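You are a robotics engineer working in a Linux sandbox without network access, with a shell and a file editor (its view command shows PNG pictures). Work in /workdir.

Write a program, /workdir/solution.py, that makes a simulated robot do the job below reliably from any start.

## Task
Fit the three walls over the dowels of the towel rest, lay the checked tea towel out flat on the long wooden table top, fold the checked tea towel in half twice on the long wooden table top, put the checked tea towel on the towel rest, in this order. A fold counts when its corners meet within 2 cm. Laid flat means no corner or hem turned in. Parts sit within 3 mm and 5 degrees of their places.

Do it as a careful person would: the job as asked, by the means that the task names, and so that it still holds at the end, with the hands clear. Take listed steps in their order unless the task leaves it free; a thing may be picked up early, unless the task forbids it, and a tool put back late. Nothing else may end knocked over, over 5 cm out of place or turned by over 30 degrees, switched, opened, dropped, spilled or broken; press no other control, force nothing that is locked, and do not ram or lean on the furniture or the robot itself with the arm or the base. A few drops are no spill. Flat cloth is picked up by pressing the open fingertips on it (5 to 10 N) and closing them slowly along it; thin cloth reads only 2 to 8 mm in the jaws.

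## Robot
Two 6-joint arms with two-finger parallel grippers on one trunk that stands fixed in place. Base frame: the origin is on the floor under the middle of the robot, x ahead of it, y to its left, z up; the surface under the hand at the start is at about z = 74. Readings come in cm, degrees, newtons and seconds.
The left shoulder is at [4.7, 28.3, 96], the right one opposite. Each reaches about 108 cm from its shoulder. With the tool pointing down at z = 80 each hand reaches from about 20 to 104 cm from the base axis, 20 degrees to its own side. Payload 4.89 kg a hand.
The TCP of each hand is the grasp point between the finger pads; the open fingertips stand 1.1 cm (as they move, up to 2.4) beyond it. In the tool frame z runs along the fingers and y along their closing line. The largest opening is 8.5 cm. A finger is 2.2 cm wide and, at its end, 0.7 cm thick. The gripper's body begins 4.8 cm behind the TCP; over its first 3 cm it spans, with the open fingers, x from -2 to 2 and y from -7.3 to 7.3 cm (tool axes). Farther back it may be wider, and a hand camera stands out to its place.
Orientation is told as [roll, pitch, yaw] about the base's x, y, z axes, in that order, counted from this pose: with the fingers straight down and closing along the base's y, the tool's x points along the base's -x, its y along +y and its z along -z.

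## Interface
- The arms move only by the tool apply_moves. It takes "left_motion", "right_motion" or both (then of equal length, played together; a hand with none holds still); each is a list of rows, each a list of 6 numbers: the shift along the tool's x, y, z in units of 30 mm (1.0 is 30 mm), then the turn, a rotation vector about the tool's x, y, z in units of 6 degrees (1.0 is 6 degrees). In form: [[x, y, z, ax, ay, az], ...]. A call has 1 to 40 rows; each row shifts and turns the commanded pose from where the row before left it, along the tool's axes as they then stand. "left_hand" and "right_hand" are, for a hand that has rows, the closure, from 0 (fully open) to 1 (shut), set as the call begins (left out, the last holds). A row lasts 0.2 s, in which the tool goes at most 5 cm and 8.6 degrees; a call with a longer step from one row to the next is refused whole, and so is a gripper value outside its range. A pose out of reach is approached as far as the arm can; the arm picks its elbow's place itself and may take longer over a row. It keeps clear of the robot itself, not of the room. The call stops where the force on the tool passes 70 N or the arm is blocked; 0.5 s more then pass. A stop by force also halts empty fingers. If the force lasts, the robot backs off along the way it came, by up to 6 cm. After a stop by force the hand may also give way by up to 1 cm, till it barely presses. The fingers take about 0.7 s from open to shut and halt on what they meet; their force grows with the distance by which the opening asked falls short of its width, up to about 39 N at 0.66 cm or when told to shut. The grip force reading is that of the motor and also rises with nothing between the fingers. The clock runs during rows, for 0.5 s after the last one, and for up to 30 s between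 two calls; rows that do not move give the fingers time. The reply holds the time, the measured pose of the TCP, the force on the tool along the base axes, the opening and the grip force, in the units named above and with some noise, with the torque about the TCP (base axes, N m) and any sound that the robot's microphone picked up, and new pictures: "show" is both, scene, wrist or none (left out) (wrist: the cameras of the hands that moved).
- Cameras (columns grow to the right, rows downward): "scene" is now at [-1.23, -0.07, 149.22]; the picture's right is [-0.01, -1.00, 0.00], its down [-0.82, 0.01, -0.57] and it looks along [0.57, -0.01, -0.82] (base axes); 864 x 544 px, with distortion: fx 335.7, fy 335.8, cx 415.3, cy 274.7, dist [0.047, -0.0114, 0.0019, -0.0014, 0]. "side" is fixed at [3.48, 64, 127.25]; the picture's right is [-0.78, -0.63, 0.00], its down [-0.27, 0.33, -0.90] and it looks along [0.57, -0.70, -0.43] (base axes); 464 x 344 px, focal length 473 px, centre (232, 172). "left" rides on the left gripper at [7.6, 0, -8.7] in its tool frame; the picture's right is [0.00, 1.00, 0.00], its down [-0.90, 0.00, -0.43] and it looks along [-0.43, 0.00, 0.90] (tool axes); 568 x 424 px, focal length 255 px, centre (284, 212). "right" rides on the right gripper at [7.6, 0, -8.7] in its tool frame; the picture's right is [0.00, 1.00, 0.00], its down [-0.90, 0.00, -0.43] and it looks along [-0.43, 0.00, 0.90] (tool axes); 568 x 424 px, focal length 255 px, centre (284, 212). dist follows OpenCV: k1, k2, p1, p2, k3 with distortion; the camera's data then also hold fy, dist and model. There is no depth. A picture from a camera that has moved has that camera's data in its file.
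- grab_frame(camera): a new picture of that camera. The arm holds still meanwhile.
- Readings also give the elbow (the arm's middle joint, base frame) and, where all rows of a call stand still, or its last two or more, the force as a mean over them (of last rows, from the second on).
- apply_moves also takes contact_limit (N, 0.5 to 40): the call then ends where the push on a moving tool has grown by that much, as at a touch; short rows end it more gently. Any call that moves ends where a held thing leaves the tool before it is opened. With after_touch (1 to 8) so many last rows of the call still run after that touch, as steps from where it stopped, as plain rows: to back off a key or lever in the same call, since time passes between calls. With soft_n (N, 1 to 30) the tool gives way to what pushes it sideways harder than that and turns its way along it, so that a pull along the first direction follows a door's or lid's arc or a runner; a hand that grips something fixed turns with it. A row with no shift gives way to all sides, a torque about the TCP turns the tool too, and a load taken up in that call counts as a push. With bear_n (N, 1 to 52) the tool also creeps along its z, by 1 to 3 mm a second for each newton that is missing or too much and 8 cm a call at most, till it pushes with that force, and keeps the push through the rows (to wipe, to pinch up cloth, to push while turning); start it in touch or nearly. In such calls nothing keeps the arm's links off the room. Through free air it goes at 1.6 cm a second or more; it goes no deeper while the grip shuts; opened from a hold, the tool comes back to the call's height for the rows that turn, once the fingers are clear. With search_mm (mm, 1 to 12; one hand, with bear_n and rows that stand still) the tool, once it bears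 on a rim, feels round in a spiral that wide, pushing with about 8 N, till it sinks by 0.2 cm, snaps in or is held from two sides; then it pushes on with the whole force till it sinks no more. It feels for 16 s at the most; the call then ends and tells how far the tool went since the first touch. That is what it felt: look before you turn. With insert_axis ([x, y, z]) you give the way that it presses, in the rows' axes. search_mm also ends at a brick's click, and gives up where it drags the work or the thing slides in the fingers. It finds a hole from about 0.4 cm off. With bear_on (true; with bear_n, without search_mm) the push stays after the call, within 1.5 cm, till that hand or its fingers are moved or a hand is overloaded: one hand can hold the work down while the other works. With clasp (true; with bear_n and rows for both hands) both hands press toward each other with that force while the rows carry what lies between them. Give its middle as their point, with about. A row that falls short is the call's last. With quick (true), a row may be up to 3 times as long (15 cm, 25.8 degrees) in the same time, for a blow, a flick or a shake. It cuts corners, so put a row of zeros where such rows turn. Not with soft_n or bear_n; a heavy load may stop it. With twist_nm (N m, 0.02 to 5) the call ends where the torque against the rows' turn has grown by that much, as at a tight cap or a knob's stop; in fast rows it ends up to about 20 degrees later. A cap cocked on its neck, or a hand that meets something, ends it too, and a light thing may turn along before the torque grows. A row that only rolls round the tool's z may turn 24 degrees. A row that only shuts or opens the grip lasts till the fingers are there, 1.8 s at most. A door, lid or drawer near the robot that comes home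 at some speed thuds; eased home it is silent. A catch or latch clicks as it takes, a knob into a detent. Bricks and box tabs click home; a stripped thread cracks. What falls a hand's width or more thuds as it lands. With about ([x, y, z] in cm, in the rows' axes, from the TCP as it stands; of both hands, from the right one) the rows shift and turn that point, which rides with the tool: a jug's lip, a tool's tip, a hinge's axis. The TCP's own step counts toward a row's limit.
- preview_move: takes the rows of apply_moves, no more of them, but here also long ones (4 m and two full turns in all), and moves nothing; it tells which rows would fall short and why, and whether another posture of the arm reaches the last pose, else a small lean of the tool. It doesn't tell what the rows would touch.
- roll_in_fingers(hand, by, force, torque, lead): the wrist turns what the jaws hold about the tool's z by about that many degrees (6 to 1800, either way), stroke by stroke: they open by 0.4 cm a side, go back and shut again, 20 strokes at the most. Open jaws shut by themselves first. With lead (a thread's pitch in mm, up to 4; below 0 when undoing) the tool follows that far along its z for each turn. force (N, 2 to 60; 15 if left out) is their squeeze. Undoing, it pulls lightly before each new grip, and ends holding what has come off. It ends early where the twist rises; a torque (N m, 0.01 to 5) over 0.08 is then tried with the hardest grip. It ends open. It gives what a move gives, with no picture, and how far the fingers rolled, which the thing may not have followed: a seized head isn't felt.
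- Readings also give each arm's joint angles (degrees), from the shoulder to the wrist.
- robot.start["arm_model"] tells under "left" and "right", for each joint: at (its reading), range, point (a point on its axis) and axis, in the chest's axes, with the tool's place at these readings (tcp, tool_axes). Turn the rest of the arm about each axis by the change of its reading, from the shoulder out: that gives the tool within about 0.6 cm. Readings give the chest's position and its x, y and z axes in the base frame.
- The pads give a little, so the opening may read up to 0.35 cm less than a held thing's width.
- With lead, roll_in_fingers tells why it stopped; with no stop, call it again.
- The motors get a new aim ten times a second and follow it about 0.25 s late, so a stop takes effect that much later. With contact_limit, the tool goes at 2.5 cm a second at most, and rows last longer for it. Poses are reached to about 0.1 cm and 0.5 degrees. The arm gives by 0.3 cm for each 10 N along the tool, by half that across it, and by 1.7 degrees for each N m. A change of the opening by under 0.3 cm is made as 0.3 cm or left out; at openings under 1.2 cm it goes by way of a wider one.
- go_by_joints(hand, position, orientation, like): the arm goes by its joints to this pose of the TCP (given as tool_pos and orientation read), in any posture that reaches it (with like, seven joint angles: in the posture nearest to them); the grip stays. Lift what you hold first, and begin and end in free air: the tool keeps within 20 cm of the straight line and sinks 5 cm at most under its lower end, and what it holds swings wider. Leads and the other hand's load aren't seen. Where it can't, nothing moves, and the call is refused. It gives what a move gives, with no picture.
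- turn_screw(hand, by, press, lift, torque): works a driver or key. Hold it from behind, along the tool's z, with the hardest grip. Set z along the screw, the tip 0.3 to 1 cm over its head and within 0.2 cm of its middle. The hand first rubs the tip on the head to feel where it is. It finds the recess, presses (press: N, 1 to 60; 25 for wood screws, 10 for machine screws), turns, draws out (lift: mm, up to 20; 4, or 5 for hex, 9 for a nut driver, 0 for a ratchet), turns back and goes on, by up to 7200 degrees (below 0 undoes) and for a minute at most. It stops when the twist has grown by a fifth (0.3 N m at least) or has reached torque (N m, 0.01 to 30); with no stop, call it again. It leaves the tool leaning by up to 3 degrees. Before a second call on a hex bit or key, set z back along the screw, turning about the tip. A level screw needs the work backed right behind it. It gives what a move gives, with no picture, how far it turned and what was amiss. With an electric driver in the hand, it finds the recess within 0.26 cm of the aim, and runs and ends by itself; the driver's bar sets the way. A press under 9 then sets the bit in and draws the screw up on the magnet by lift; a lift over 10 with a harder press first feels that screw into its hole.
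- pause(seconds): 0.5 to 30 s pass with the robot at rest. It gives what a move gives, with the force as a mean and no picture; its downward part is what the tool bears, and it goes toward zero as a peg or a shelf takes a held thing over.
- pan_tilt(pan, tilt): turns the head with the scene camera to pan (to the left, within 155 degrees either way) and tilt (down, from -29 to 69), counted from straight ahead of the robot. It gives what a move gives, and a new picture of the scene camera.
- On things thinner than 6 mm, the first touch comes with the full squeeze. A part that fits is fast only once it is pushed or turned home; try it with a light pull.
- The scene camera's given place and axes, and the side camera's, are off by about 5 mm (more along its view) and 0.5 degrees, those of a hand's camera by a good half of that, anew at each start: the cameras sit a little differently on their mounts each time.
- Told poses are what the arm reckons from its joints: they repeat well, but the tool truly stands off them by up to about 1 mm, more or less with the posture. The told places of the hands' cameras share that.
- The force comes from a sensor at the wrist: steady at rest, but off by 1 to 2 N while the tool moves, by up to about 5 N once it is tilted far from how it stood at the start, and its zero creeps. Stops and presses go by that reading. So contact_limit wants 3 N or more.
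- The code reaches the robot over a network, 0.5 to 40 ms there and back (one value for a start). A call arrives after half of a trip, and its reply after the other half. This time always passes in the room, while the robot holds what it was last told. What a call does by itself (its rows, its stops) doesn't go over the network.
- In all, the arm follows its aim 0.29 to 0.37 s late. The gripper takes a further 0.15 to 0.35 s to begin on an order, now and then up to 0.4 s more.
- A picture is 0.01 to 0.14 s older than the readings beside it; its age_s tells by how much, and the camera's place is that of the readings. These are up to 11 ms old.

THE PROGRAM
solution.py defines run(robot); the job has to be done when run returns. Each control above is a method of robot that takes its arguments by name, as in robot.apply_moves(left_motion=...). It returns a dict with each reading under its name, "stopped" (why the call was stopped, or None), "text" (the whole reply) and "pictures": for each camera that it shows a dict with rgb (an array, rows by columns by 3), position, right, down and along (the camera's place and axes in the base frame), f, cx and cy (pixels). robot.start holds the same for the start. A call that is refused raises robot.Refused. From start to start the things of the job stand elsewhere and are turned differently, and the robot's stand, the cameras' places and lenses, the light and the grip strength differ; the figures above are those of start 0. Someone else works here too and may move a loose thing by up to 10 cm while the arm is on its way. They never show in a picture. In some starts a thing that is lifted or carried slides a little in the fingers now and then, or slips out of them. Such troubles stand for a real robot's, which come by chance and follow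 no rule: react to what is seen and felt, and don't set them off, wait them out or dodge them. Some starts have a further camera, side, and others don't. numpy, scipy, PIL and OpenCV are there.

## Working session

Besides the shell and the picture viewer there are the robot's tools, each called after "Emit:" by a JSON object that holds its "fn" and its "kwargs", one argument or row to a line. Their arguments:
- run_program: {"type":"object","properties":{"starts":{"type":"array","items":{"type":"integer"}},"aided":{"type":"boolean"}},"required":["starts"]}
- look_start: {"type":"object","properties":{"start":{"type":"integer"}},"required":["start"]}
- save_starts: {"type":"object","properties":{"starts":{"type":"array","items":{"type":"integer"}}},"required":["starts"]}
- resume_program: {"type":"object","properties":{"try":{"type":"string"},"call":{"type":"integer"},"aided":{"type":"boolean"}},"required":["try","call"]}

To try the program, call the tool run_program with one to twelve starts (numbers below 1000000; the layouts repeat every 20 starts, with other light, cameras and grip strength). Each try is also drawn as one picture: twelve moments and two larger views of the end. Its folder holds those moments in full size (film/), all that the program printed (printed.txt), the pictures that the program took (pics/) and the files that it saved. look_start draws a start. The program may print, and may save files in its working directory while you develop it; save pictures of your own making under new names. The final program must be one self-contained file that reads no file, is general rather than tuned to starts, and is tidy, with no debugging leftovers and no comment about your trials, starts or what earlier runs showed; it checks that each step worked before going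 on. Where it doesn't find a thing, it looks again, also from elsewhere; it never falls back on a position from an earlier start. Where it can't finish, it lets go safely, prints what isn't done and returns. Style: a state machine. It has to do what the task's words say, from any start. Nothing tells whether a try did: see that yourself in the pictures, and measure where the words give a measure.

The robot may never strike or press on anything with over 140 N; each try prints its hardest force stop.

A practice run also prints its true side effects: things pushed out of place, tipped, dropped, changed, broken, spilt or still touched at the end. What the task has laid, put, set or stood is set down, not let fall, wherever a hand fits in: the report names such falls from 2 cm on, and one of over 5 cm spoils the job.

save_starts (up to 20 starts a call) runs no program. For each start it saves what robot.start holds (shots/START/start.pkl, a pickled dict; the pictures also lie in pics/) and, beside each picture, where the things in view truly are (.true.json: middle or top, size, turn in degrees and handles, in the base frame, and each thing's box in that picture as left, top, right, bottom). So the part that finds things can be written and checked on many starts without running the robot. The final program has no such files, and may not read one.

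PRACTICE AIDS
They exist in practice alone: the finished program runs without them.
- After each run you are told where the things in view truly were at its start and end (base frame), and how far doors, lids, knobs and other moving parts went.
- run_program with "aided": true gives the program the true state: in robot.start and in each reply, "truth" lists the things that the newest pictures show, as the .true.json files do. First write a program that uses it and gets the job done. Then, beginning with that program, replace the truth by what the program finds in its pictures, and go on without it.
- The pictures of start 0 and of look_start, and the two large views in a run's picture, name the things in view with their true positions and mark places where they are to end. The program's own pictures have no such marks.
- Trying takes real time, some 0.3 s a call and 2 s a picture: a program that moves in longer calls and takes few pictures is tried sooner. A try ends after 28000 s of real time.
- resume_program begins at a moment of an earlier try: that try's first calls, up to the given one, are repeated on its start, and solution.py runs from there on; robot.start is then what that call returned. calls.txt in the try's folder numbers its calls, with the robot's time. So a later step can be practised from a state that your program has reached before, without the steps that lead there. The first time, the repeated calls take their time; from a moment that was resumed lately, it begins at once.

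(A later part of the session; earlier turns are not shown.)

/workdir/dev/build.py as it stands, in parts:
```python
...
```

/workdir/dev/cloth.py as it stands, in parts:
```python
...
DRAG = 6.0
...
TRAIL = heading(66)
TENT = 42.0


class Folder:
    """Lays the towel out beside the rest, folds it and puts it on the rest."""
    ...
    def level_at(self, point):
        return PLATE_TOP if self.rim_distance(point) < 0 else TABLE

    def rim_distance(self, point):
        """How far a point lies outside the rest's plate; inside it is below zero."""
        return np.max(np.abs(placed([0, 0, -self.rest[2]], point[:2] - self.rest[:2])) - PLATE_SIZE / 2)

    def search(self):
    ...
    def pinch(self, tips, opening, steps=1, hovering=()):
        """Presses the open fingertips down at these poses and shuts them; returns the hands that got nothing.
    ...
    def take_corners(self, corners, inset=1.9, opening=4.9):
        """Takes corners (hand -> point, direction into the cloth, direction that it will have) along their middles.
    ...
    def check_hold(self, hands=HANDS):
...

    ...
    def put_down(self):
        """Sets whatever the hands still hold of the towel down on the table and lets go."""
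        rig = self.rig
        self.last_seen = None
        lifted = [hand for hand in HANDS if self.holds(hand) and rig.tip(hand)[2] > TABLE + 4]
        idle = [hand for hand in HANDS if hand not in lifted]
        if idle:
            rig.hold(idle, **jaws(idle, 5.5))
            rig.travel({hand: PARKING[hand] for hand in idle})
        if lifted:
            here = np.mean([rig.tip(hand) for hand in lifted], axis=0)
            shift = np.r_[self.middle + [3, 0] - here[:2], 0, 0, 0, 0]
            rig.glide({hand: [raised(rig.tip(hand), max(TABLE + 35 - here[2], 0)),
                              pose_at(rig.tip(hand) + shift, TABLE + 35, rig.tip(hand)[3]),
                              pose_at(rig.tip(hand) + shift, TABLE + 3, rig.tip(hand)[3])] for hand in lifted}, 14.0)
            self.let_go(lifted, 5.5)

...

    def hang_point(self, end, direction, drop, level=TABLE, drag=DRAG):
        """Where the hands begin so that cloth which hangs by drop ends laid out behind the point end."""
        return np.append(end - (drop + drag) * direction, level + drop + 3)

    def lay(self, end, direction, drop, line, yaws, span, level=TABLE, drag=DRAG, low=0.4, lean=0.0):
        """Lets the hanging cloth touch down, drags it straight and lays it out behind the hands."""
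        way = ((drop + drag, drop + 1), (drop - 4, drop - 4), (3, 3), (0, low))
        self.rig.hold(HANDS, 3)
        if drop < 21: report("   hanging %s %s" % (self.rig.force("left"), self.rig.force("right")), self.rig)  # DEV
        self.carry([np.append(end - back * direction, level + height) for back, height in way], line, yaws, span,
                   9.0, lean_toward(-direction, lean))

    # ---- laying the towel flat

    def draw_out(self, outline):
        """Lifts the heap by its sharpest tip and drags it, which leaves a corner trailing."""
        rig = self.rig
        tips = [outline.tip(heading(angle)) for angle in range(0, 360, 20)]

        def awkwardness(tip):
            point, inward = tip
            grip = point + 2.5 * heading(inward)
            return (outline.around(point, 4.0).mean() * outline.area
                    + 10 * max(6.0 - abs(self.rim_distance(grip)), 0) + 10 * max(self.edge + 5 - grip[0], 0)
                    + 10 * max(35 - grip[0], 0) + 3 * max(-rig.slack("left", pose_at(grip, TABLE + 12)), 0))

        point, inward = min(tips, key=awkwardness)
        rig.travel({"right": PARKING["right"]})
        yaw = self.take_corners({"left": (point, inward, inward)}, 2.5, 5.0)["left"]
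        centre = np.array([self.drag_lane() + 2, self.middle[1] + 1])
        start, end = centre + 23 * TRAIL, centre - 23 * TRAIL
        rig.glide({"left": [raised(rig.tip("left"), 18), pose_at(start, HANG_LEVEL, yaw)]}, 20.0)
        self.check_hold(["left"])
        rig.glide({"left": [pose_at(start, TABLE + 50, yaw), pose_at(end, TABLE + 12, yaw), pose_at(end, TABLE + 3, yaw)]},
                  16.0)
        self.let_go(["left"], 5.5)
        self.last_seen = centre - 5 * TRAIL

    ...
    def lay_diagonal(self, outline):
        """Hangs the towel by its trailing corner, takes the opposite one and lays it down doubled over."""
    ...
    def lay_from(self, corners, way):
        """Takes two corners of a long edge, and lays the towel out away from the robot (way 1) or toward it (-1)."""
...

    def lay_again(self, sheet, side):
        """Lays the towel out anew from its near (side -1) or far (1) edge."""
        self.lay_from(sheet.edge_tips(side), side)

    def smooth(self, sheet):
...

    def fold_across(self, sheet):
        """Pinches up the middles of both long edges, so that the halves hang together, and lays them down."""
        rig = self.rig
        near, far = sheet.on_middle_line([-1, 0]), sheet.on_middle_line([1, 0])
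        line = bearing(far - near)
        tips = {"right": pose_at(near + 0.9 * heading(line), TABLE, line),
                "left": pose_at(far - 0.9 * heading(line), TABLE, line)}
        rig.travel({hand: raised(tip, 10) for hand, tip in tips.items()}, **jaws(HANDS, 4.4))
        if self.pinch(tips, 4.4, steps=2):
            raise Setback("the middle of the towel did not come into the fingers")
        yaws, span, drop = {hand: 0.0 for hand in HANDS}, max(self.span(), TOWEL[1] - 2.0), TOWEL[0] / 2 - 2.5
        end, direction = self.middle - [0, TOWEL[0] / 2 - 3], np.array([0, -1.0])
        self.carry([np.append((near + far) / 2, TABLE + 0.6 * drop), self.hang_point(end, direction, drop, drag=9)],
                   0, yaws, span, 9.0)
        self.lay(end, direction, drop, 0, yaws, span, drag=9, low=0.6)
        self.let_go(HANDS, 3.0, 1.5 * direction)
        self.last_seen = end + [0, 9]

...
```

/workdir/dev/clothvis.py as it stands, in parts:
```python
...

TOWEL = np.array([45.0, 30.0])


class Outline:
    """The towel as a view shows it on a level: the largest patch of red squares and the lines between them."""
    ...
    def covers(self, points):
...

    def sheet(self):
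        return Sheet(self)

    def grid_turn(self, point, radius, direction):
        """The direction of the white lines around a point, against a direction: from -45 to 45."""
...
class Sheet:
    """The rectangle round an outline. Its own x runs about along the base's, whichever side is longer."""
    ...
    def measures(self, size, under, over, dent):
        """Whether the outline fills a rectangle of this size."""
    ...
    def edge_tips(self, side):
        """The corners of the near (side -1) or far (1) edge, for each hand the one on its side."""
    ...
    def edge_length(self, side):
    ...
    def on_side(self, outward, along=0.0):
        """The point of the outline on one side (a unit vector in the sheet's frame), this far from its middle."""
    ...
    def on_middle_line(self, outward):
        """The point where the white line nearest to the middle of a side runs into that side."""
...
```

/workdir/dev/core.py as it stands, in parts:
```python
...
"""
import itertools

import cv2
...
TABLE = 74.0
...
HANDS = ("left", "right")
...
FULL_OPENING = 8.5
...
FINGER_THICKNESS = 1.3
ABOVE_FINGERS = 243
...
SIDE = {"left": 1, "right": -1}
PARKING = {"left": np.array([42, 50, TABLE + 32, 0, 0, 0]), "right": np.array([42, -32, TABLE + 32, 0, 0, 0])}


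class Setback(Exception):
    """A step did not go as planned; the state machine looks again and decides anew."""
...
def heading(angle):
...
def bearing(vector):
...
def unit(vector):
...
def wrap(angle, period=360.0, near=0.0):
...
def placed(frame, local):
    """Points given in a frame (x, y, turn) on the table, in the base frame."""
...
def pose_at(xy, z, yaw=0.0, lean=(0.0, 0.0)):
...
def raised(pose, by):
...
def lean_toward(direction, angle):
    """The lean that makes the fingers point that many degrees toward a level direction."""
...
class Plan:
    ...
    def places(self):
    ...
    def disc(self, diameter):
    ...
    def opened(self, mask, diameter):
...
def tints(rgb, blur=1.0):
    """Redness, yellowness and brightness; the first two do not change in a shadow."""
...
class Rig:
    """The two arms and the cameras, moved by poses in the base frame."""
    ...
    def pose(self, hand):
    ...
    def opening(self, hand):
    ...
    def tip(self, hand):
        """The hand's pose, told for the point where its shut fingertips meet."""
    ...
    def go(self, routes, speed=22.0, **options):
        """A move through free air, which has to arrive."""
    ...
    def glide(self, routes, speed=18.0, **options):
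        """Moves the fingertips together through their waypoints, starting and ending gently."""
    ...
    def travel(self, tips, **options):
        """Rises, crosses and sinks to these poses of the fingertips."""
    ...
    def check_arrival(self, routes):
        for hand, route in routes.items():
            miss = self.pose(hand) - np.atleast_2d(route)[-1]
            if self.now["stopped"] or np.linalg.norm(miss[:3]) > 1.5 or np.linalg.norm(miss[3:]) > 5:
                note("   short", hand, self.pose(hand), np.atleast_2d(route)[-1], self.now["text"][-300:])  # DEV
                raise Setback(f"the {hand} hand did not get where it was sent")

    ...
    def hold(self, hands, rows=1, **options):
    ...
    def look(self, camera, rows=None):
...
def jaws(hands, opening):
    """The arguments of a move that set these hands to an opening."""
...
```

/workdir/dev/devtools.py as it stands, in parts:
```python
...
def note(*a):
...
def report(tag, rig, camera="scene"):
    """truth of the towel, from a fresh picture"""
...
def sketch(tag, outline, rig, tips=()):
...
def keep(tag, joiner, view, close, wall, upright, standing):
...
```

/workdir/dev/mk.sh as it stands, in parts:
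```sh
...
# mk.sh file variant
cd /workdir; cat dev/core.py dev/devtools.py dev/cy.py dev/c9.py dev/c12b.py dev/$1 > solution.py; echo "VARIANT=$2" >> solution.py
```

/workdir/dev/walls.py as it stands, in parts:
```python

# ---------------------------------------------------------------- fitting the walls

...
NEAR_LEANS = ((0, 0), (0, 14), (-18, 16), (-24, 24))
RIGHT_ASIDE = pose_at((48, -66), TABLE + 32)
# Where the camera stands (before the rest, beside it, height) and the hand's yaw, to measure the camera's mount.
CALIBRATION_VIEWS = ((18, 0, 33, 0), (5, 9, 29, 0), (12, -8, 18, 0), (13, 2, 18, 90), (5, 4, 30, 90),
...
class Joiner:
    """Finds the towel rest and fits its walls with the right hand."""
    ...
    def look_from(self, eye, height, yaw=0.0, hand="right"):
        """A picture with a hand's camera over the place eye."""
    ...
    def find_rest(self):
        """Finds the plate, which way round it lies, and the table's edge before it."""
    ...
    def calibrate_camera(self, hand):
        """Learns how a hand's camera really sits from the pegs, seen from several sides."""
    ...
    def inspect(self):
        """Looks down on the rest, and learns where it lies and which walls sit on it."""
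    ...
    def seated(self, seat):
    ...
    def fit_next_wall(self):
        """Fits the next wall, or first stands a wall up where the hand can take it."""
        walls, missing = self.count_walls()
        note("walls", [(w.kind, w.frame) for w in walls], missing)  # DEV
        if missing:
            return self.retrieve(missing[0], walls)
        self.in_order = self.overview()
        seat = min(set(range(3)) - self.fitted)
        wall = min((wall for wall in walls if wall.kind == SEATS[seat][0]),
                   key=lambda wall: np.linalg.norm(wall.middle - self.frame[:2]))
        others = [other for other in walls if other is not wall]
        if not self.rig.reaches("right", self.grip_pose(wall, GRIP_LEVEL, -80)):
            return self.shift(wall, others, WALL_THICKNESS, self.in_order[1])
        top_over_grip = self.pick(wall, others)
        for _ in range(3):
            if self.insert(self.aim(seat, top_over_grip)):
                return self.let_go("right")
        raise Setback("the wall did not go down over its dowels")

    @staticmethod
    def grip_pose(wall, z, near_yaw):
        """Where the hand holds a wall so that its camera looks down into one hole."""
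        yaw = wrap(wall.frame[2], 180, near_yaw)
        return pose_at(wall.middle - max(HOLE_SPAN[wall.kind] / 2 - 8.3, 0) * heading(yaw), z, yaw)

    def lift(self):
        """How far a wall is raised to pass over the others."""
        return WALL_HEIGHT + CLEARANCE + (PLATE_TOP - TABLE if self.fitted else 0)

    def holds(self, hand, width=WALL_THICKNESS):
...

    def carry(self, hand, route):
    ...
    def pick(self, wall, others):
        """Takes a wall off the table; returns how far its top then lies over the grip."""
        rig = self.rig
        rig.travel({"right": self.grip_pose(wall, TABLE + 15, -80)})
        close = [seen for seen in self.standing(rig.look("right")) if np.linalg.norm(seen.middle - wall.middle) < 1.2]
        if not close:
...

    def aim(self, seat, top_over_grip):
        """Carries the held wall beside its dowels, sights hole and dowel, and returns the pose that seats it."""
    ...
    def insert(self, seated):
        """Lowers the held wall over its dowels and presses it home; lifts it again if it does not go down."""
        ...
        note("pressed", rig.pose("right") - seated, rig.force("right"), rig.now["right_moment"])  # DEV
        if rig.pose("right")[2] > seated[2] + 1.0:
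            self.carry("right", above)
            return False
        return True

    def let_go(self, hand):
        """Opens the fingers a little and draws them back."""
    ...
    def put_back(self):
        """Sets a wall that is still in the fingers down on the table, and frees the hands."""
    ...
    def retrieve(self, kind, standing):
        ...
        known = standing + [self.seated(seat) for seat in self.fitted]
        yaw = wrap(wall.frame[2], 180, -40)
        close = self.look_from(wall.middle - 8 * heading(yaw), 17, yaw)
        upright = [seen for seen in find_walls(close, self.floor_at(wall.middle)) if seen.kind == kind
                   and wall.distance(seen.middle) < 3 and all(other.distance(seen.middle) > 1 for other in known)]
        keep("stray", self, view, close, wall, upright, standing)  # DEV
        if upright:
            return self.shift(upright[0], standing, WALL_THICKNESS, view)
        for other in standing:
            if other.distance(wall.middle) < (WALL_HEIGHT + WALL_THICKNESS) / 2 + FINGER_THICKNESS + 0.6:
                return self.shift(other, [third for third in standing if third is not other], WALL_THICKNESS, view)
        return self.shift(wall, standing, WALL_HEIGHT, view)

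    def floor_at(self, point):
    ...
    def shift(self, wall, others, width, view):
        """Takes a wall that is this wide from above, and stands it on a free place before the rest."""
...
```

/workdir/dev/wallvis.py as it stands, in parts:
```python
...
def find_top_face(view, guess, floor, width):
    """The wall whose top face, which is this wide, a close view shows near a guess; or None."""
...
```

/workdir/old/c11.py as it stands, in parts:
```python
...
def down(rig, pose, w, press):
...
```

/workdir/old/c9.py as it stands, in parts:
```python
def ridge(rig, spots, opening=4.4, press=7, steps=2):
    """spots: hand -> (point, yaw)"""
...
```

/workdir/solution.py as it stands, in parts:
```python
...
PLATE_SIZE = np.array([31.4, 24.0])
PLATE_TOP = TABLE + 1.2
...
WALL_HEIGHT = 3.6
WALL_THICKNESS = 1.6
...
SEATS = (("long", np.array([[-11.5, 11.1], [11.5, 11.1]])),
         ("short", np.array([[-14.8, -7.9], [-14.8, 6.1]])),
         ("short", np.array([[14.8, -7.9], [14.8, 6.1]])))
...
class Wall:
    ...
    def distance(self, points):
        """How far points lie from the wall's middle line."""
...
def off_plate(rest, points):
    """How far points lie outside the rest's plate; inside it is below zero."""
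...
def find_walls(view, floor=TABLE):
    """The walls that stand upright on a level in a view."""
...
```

View /workdir/v/a.png

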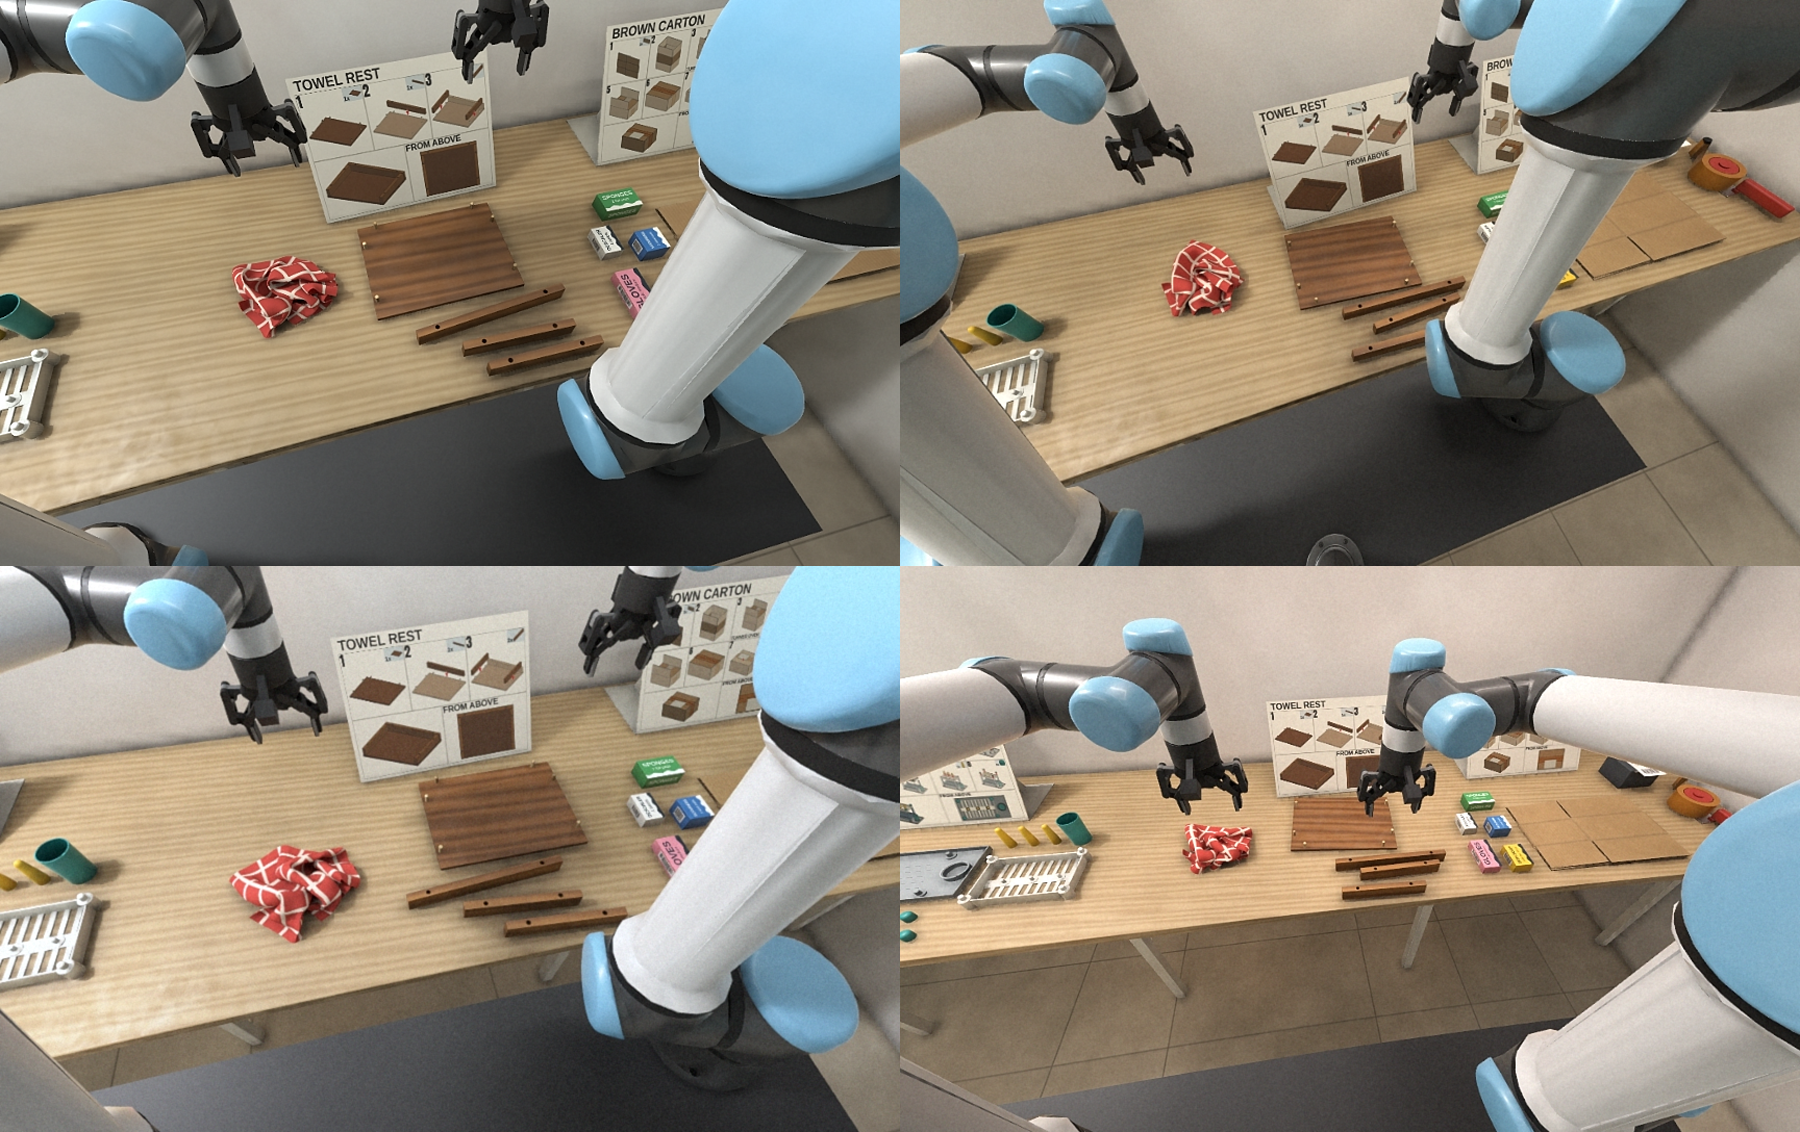

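```bash
cd /workdir && python3 - <<'EOF'
def sub(path, pairs):
    s=open(path).read()
    for a,b in pairs:
        assert s.count(a)==1,(path,a,s.count(a))
        s=s.replace(a,b)
    open(path,'w').write(s)

sub('dev/core.py',[
('''note("   short", hand, self.pose(hand), np.atleast_2d(route)[-1], self.now["text"][-300:])  # DEV
                raise Setback(f"the {hand} hand did not get where it was sent")''',
'''note("   short", hand, self.pose(hand), np.atleast_2d(route)[-1])  # DEV
                raise Setback(f"the {hand} hand's move ended early: {self.now['stopped'] or 'out of reach'}")'''),
('''PARKING = {"left": np.array([42, 50, TABLE + 32, 0, 0, 0]), "right": np.array([42, -32, TABLE + 32, 0, 0, 0])}
''','''PARKING = {"left": np.array([42, 50, TABLE + 32, 0, 0, 0]), "right": np.array([42, -32, TABLE + 32, 0, 0, 0])}
RIGHT_ASIDE = np.array([48, -66, TABLE + 32, 0, 0, 0])
'''),
('import itertools\n','import collections\nimport itertools\n'),
])
sub('dev/walls.py',[
('RIGHT_ASIDE = pose_at((48, -66), TABLE + 32)\n',''),
('''        top_over_grip = self.pick(wall, others)
        for _ in range(3):
            if self.insert(self.aim(seat, top_over_grip)):
                return self.let_go("right")
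        raise Setback("the wall did not go down over its dowels")
''','''        top_over_grip = self.pick(wall, others)
        self.insert(self.aim(seat, top_over_grip))
        return self.let_go("right")
'''),
('''        if rig.pose("right")[2] > seated[2] + 1.0:
            self.carry("right", above)
            return False
        return True
''','''        if rig.pose("right")[2] > seated[2] + 0.5:
            self.carry("right", above)
            raise Setback("the wall did not go down over its dowels")
'''),
('''        yaw = wrap(wall.frame[2], 180, -40)
        close = self.look_from(wall.middle - 8 * heading(yaw), 17, yaw)
        upright = [seen for seen in find_walls(close, self.floor_at(wall.middle)) if seen.kind == kind
                   and wall.distance(seen.middle) < 3 and all(other.distance(seen.middle) > 1 for other in known)]
        keep("stray", self, view, close, wall, upright, standing)  # DEV
        if upright:
            return self.shift(upright[0], standing, WALL_THICKNESS, view)
        for other in standing:
            if other.distance(wall.middle) < (WALL_HEIGHT + WALL_THICKNESS) / 2 + FINGER_THICKNESS + 0.6:
                return self.shift(other, [third for third in standing if third is not other], WALL_THICKNESS, view)
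        return self.shift(wall, standing, WALL_HEIGHT, view)
''','''        yaw, floor = wrap(wall.frame[2], 180, -40), self.floor_at(wall.middle)
        close = self.look_from(wall.middle - (wall.length / 2 - 4) * heading(yaw), 18, yaw)
        sightings = [(seen, WALL_THICKNESS) for seen in find_walls(close, floor) if seen.kind == kind]
        sightings += [(find_top_face(close, wall, floor, width), width) for width in (WALL_HEIGHT, WALL_THICKNESS)]
        guess = wall  # DEV
        wall, width = next(((seen, width) for seen, width in sightings if seen and wall.distance(seen.middle) < 4
                            and all(other.distance(seen.middle) > 1 for other in known)), (wall, WALL_HEIGHT))
        keep("stray", self, view, close, guess, [wall], standing)  # DEV
        for other in standing if width == WALL_HEIGHT else ():
            if other.distance(wall.middle) < (WALL_HEIGHT + WALL_THICKNESS) / 2 + FINGER_THICKNESS + 0.6:
                return self.shift(other, [third for third in standing if third is not other], WALL_THICKNESS, view)
        return self.shift(wall, standing, width, view)
'''),
])

sub('dev/clothvis.py',[
('TOWEL = np.array([45.0, 30.0])\n','''TOWEL = np.array([44.5, 29.6])
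# The outlines (along x, along y) of the towel when flat, folded once and folded twice.
FLAT, HALF, QUARTER = np.array([29.0, 43.8]), np.array([29.3, 22.0]), np.array([14.9, 22.0])
'''),
('''    def sheet(self):
        return Sheet(self)

''','''    def agrees_with(self, earlier):
        """Whether the cloth lies as in an earlier outline, wherever this one shows it."""
        plan = self.plan
        lit = ndimage.binary_erosion(plan.seen & (tints(plan.rgb)[2] > 3.5), plan.disc(2.0))
        return not plan.opened(lit & (self.mask != earlier.covers(plan.places())), 1.6).any()

'''),
])

s=open('dev/cloth.py').read()
a=s.index('    def fold_across(self, sheet):')
s=s[:a]+'''    def check_unmoved(self, hand, sheet):
        """Looks whether the towel under a hand still lies as it was surveyed."""
        close = Outline(self.rig.look(hand, ABOVE_FINGERS), self.rig.tip(hand), 30, TABLE + 0.5)
        sketch("unmoved", close, self.rig)  # DEV
        if not close.agrees_with(sheet.outline):
            raise Setback("the towel is not where it was seen")

    def fold_across(self, sheet):
        """Pinches up the middles of both long edges, so that the halves hang together, and lays them down."""
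        rig = self.rig
        near, far = sheet.on_middle_line([-1, 0]), sheet.on_middle_line([1, 0])
        line = bearing(far - near)
        tips = {"right": pose_at(near + 0.9 * heading(line), TABLE, line),
                "left": pose_at(far - 0.9 * heading(line), TABLE, line)}
        rig.travel({hand: raised(tip, 10) for hand, tip in tips.items()}, **jaws(HANDS, FULL_OPENING))
        for hand in HANDS:
            self.check_unmoved(hand, sheet)
        if self.pinch(tips, 4.4, steps=2):
            raise Setback("the middle of the towel did not come into the fingers")
        yaws, span, drop = {hand: 0.0 for hand in HANDS}, max(self.span(), TOWEL[1] - 2.1), TOWEL[0] / 2 - 2.3
        end, direction = self.middle - [0, TOWEL[0] / 2 - 3], np.array([0, -1.0])
        self.carry([np.append((near + far) / 2, TABLE + 0.6 * drop), self.hang_point(end, direction, drop, drag=9)],
                   0, yaws, span, 9.0)
        self.lay(end, direction, drop, 0, yaws, span, drag=9, low=0.6)
        self.let_go(HANDS, 3.0, 1.5 * direction)
        self.last_seen = end + [0, 9]

    def take_ridge(self, sheet, closed_end, open_end, ridge):
        """Pinches a line across the layers at its closed end and raises that, so that they stand together as a
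        tent; then grips the tent from both sides near its open end and brings the line level."""
        rig = self.rig
        inward, line = unit(closed_end - open_end), bearing(open_end - closed_end)
        yaws = {"right": line, "left": line - 180}
        pivot = np.append(open_end + 0.5 * inward, TABLE + ridge.height)
        length = np.linalg.norm(closed_end - open_end) - 0.5 - ridge.shortening

        def on_ridge(hand, along, below, slope):
            out, up = np.append(inward, 0), np.array([0, 0, 1.0])
            cos, sin = heading(slope)
            point = pivot + along * (cos * out + sin * up) + below * (sin * out - cos * up)
            return pose_at(point, point[2], yaws[hand], lean_toward(inward, slope))

        grip = pose_at(closed_end + placed([0, 0, line], ridge.pinch_at), TABLE + ridge.thickness, line)
        rig.travel({"right": raised(grip, 10), "left": on_ridge("left", 1.0, -9, ridge.slope)},
                   **jaws(["right"], FULL_OPENING))
        self.check_unmoved("right", sheet)
        if self.pinch({"right": grip}, 4.5, steps=2):
            raise Setback("the crease did not come into the fingers")
        rig.glide({"right": [on_ridge("right", length, ridge.depths["right"], slope)
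                             for slope in np.linspace(10, ridge.slope, 5)]}, 10.0)
        self.check_hold(["right"])
        rig.glide({"left": [on_ridge("left", ridge.along, below, ridge.slope) for below in (-4, ridge.depths["left"])]},
                  8.0, **jaws(["left"], ridge.opening))
        report("   tent", rig, "left")  # DEV
        for width in (2.5, 0):
            rig.hold(["left"], **jaws(["left"], width))
        note("   squeezed", rig.opening("left"), rig.now["left_grasp_force"])  # DEV
        self.check_hold()
        rig.glide({hand: [raised(on_ridge(hand, along, ridge.depths[hand], slope),
                                 length * (heading(ridge.slope)[1] - heading(slope)[1]))
                          for slope in np.linspace(ridge.slope, 0, 6)[1:]]
                   for hand, along in (("right", length), ("left", ridge.along))}, 10.0)

    def fold_along(self, sheet):
        """Lifts the doubled towel along its middle and lays it down toward the robot."""
        self.take_ridge(sheet, sheet.on_side([0, -1]), sheet.on_side([0, 1]), MIDDLE_RIDGE)
        yaws, span, drop = {"right": 90.0, "left": -90.0}, self.span(), TOWEL[1] / 2 - 2.2
        direction = np.array([-1.0, 0])
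        end = np.array([max(self.edge + 13, 43), max(sheet.frame[1], self.middle[1] - 10)])
        self.carry([self.hang_point(end - 5 * direction, direction, drop)], 90, yaws, span, 9.0)
        self.lay(end - 5 * direction, direction, drop, 90, yaws, span, low=1.2)
        for back, speed in ((4, 9.0), (0, 5.0)):
            self.carry([np.append(end - back * direction, TABLE + 1.2)], 90, yaws, span, speed, lean_toward(-direction, 45))
        self.let_go(HANDS, 1.5, 3 * direction)
        self.last_seen = end + [6, 0]

    def put_on_rest(self, sheet):
        """Takes the folded towel by its last crease and lays it between the rest's walls."""
        turn, reach = sheet.frame[2], sheet.size[1] / 2 - 2
        closed_end, open_end = (sheet.on_side([-1, 0], side * reach) + placed([0, 0, turn], [0.5, -2 * side])
                                for side in (1, -1))
        self.take_ridge(sheet, closed_end, open_end, CREASE_RIDGE)
        span, start = self.span(), (self.rig.tip("left") + self.rig.tip("right"))[:2] / 2
        self.carry([np.append(start + 12 * heading(turn), TABLE + 20)], turn + 90,
                   {hand: turn - 90 * SIDE[hand] for hand in HANDS}, span, 9.0)
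        turn = wrap(self.rest[2] + 90, 180)
        yaws, away = {hand: turn - 90 * SIDE[hand] for hand in HANDS}, heading(turn)
        centre = placed(self.rest, [0, -0.8])
        end = placed([*centre, turn], [-5.0, (CREASE_RIDGE.pinch_at[0] - CREASE_RIDGE.along - 0.5) / 2])
        way = [np.append(end + back * away, PLATE_TOP + height)
               for back, height in ((19, 18.8), (18.5, 15), (13, 9), (6, 2.5), (4, 1), (0, 1))]
        self.carry(way[:1], turn + 90, yaws, span, 12.0)
        self.rig.hold(HANDS, 3)
        report("   over", self.rig, "right")  # DEV
        self.carry(way[1:-1], turn + 90, yaws, span, 9.0, lean_toward(away, 22))
        self.carry(way[-1:], turn + 90, yaws, span, 5.0, lean_toward(away, 22))
        self.let_go(HANDS, 3.5, -1.5 * away)
        self.last_seen = centre
'''
open('dev/cloth.py','w').write(s)
sub('dev/cloth.py',[
('TENT = 42.0\n','''# How layered cloth is taken along a line: its thickness; where the right hand pinches, from the line's closed end;
# the line's height at its open end, what it is shortened by and its slope when raised; how far from the open end
# and how wide the left hand grips; and how far under the line each hand's fingertips then lie.
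Ridge = collections.namedtuple("Ridge", "thickness pinch_at height shortening slope along opening depths")
MIDDLE_RIDGE = Ridge(0.0, (0.7, 0.0), 1.2, 0.0, 42.0, 3.0, 5.0, {"right": 2.3, "left": 2.3})
CREASE_RIDGE = Ridge(0.5, (1.2, -0.5), 1.0, 1.2, 45.0, 5.0, 6.5, {"right": 2.0, "left": 2.8})
'''),
('''        return PLATE_TOP if self.rim_distance(point) < 0 else TABLE

    def rim_distance(self, point):
        """How far a point lies outside the rest's plate; inside it is below zero."""
        return np.max(np.abs(placed([0, 0, -self.rest[2]], point[:2] - self.rest[:2])) - PLATE_SIZE / 2)
''','''        return PLATE_TOP if off_plate(self.rest, point) < 0 else TABLE
'''),
('abs(self.rim_distance(grip))','abs(off_plate(self.rest, grip))'),
('''        rig.travel({"right": PARKING["right"]})
        yaw = self.take_corners({"left": (point, inward, inward)}''','''        rig.travel({"right": PARKING["right"] if point[1] > -8 else RIGHT_ASIDE})
        yaw = self.take_corners({"left": (point, inward, inward)}'''),
('''    def hang_point(self, end, direction, drop, level=TABLE, drag=DRAG):
        """Where the hands begin so that cloth which hangs by drop ends laid out behind the point end."""
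        return np.append(end - (drop + drag) * direction, level + drop + 3)

    def lay(self, end, direction, drop, line, yaws, span, level=TABLE, drag=DRAG, low=0.4, lean=0.0):''',
'''    @staticmethod
    def hang_point(end, direction, drop, drag=DRAG):
        """Where the hands begin so that cloth which hangs by drop ends laid out behind the point end."""
        return np.append(end - (drop + drag) * direction, TABLE + drop + 3)

    def lay(self, end, direction, drop, line, yaws, span, drag=DRAG, low=0.4):'''),
('''        self.carry([np.append(end - back * direction, level + height) for back, height in way], line, yaws, span,
                   9.0, lean_toward(-direction, lean))''','''        self.carry([np.append(end - back * direction, TABLE + height) for back, height in way], line, yaws, span, 9.0)'''),
('''        """Sets whatever the hands still hold of the towel down on the table and lets go."""
        rig = self.rig
        self.last_seen = None
''','''        """Sets whatever the hands still hold of the towel down on the table and lets go."""
        rig = self.rig
        self.last_seen = None
'''),
('''        rig = self.rig
        turns, aims = {}, {}''','''        rig, turns, aims = self.rig, {}, {}'''),
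])
EOF
cat > dev/job.py <<'EOF'


# ---------------------------------------------------------------- the job

TIME_LIMIT = 3000.0
MOST_SETBACKS = 40
STEPS = ("fitting the walls", "laying the towel flat", "the first fold", "the second fold", "putting the towel on the rest")


class Job:
    """The state machine: each state does one thing and returns the state that follows, or None at the end."""

    def __init__(self, robot):
        self.rig = Rig(robot)
        self.joiner = Joiner(self.rig)
        self.folder = self.outline = self.sheet = None
        self.uncalibrated = list(HANDS)
        self.steps_done = self.lays = self.smoothings = 0
        self.check_towel = self.check_laid

    # ---- the walls

    def locate_rest(self):
        if self.joiner.frame is None:
            self.joiner.find_rest()
        return self.calibrate if self.uncalibrated else self.check_walls

    def calibrate(self):
        self.joiner.calibrate_camera(self.uncalibrated[0])
        self.uncalibrated.pop(0)
        return self.locate_rest

    def check_walls(self):
        self.joiner.inspect()
        if len(self.joiner.fitted) < len(SEATS):
            self.steps_done, self.folder, self.check_towel = 0, None, self.check_laid
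            return self.fit_wall
        self.folder = self.folder or Folder(self.rig, self.joiner.frame, self.joiner.edge)
        self.folder.rest = self.joiner.frame
        self.steps_done = max(self.steps_done, 1)
        return self.survey

    def fit_wall(self):
        self.joiner.fit_next_wall()
        return self.check_walls

    # ---- judging the towel

    def survey(self):
        """Looks at the towel, and goes on to the check that belongs to what was last done to it."""
        self.outline = self.folder.survey()
        self.sheet = Sheet(self.outline)
        note("sheet", self.sheet.size, "dent", float(self.sheet.dent), self.sheet.frame, "area", self.outline.area)  # DEV
        return self.check_towel

    def then(self, check):
        self.check_towel = check
        return self.survey

    def check_laid(self):
        self.steps_done = 1
        if self.smoothings and self.sheet.measures(FLAT, 0.65, 1.8, 1.0):
            self.steps_done = 2
            return self.fold_across
        if self.smoothings < 2 and self.sheet.measures(FLAT, 1.7, 1.8, 1.9):
            return self.smooth
        if self.lays < 5 and max(self.sheet.edge_length(side) for side in (-1, 1)) > 39 and self.outline.area > 750:
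            return self.lay_again
        return self.draw_out

    def check_half(self):
        if not self.sheet.measures(HALF, 1.2, 1.3, 1.4):
            return self.check_laid
        self.steps_done = 3
        return self.fold_along

    def check_quarter(self):
        if not self.sheet.measures(QUARTER, 1.5, 1.4, 1.4):
            return self.check_laid
        if self.steps_done < 4:
            self.steps_done = 4
            return self.check_walls
        return self.put_on_rest

    def check_put(self):
        inside = off_plate(self.folder.rest, self.sheet.corners).max() < 0
        if not (inside and self.sheet.measures(QUARTER, 1.8, 1.6, 1.7)):
            return self.check_laid
        if self.steps_done < 5:
            self.steps_done = 5
            return self.check_walls
        return self.clear_hands

    # ---- handling the towel

    def draw_out(self):
        self.check_towel, self.lays, self.smoothings = self.check_laid, 0, 0
        self.folder.draw_out(self.outline)
        return self.then(self.double_over)

    def double_over(self):
        self.check_towel = self.check_laid
        diagonal = self.folder.lay_diagonal(self.outline) > TOWEL[0]
        return self.then(self.open_out if diagonal else self.check_laid)

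    def open_out(self):
        self.check_towel = self.check_laid
        self.folder.open_out(self.outline)
        return self.survey

    def lay_again(self):
        self.check_towel, self.lays, self.smoothings = self.check_laid, self.lays + 1, 0
        self.folder.lay_again(self.sheet)
        return self.survey

    def smooth(self):
        self.check_towel = self.check_laid
        self.folder.smooth(self.sheet)
        self.smoothings += 1
        return self.survey

    def fold_across(self):
        self.folder.fold_across(self.sheet)
        return self.then(self.check_half)

    def fold_along(self):
        self.folder.fold_along(self.sheet)
        return self.then(self.check_quarter)

    def put_on_rest(self):
        self.folder.put_on_rest(self.sheet)
        return self.then(self.check_put)

    # ---- setbacks and the end

    def recover(self):
        """Sets down what the hands hold, and starts again from a new look."""
        if self.folder is None:
            self.joiner.put_back()
        else:
            self.folder.put_down()
        return self.locate_rest

    def clear_hands(self):
        self.rig.travel(PARKING, **jaws(HANDS, FULL_OPENING))
        return None

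    def give_up(self):
        self.recover()
        return self.clear_hands


def run(robot):
    job, setbacks = Job(robot), 0
    state = job.locate_rest
    while state is not None and setbacks < MOST_SETBACKS + 3:
        if state != job.clear_hands and (setbacks >= MOST_SETBACKS or job.rig.now["time"] > TIME_LIMIT):
            state = job.give_up
        try:
            note("STATE", state.__name__)  # DEV
            state = state()
        except (Setback, ValueError) as setback:
            print(f"Setback in {state.__name__}: {setback}")
            note("SETBACK", state.__name__, setback); oops(setback)  # DEV
            state, setbacks = job.recover, setbacks + 1
    print("Not done: " + ", ".join(STEPS[job.steps_done:]) if job.steps_done < len(STEPS) else "The job is done.")
EOF
python3 - <<'EOF'
s=open('/workdir/dev/cloth.py').read()
a='''    def lay_again(self, sheet, side):
        """Lays the towel out anew from its near (side -1) or far (1) edge."""
        self.lay_from(sheet.edge_tips(side), side)
'''
b='''    def lay_again(self, sheet):
        """Lays the towel out anew, from the edge that trailed last time if that lies open."""
        side = self.trailing if sheet.edge_length(self.trailing) > 39 else -self.trailing
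        self.lay_from(sheet.edge_tips(side), side)
'''
assert a in s
open('/workdir/dev/cloth.py','w').write(s.replace(a,b))
EOF
cat >> dev/devtools.py <<'EOF'
def oops(e):
    if not isinstance(e, Setback):
        import traceback; note(traceback.format_exc())
EOF
echo "TIME_LIMIT = 900" > dev/j1.py; python3 dev/build.py j1 && wc -l solution.py
```

```text
1730 solution.py
```

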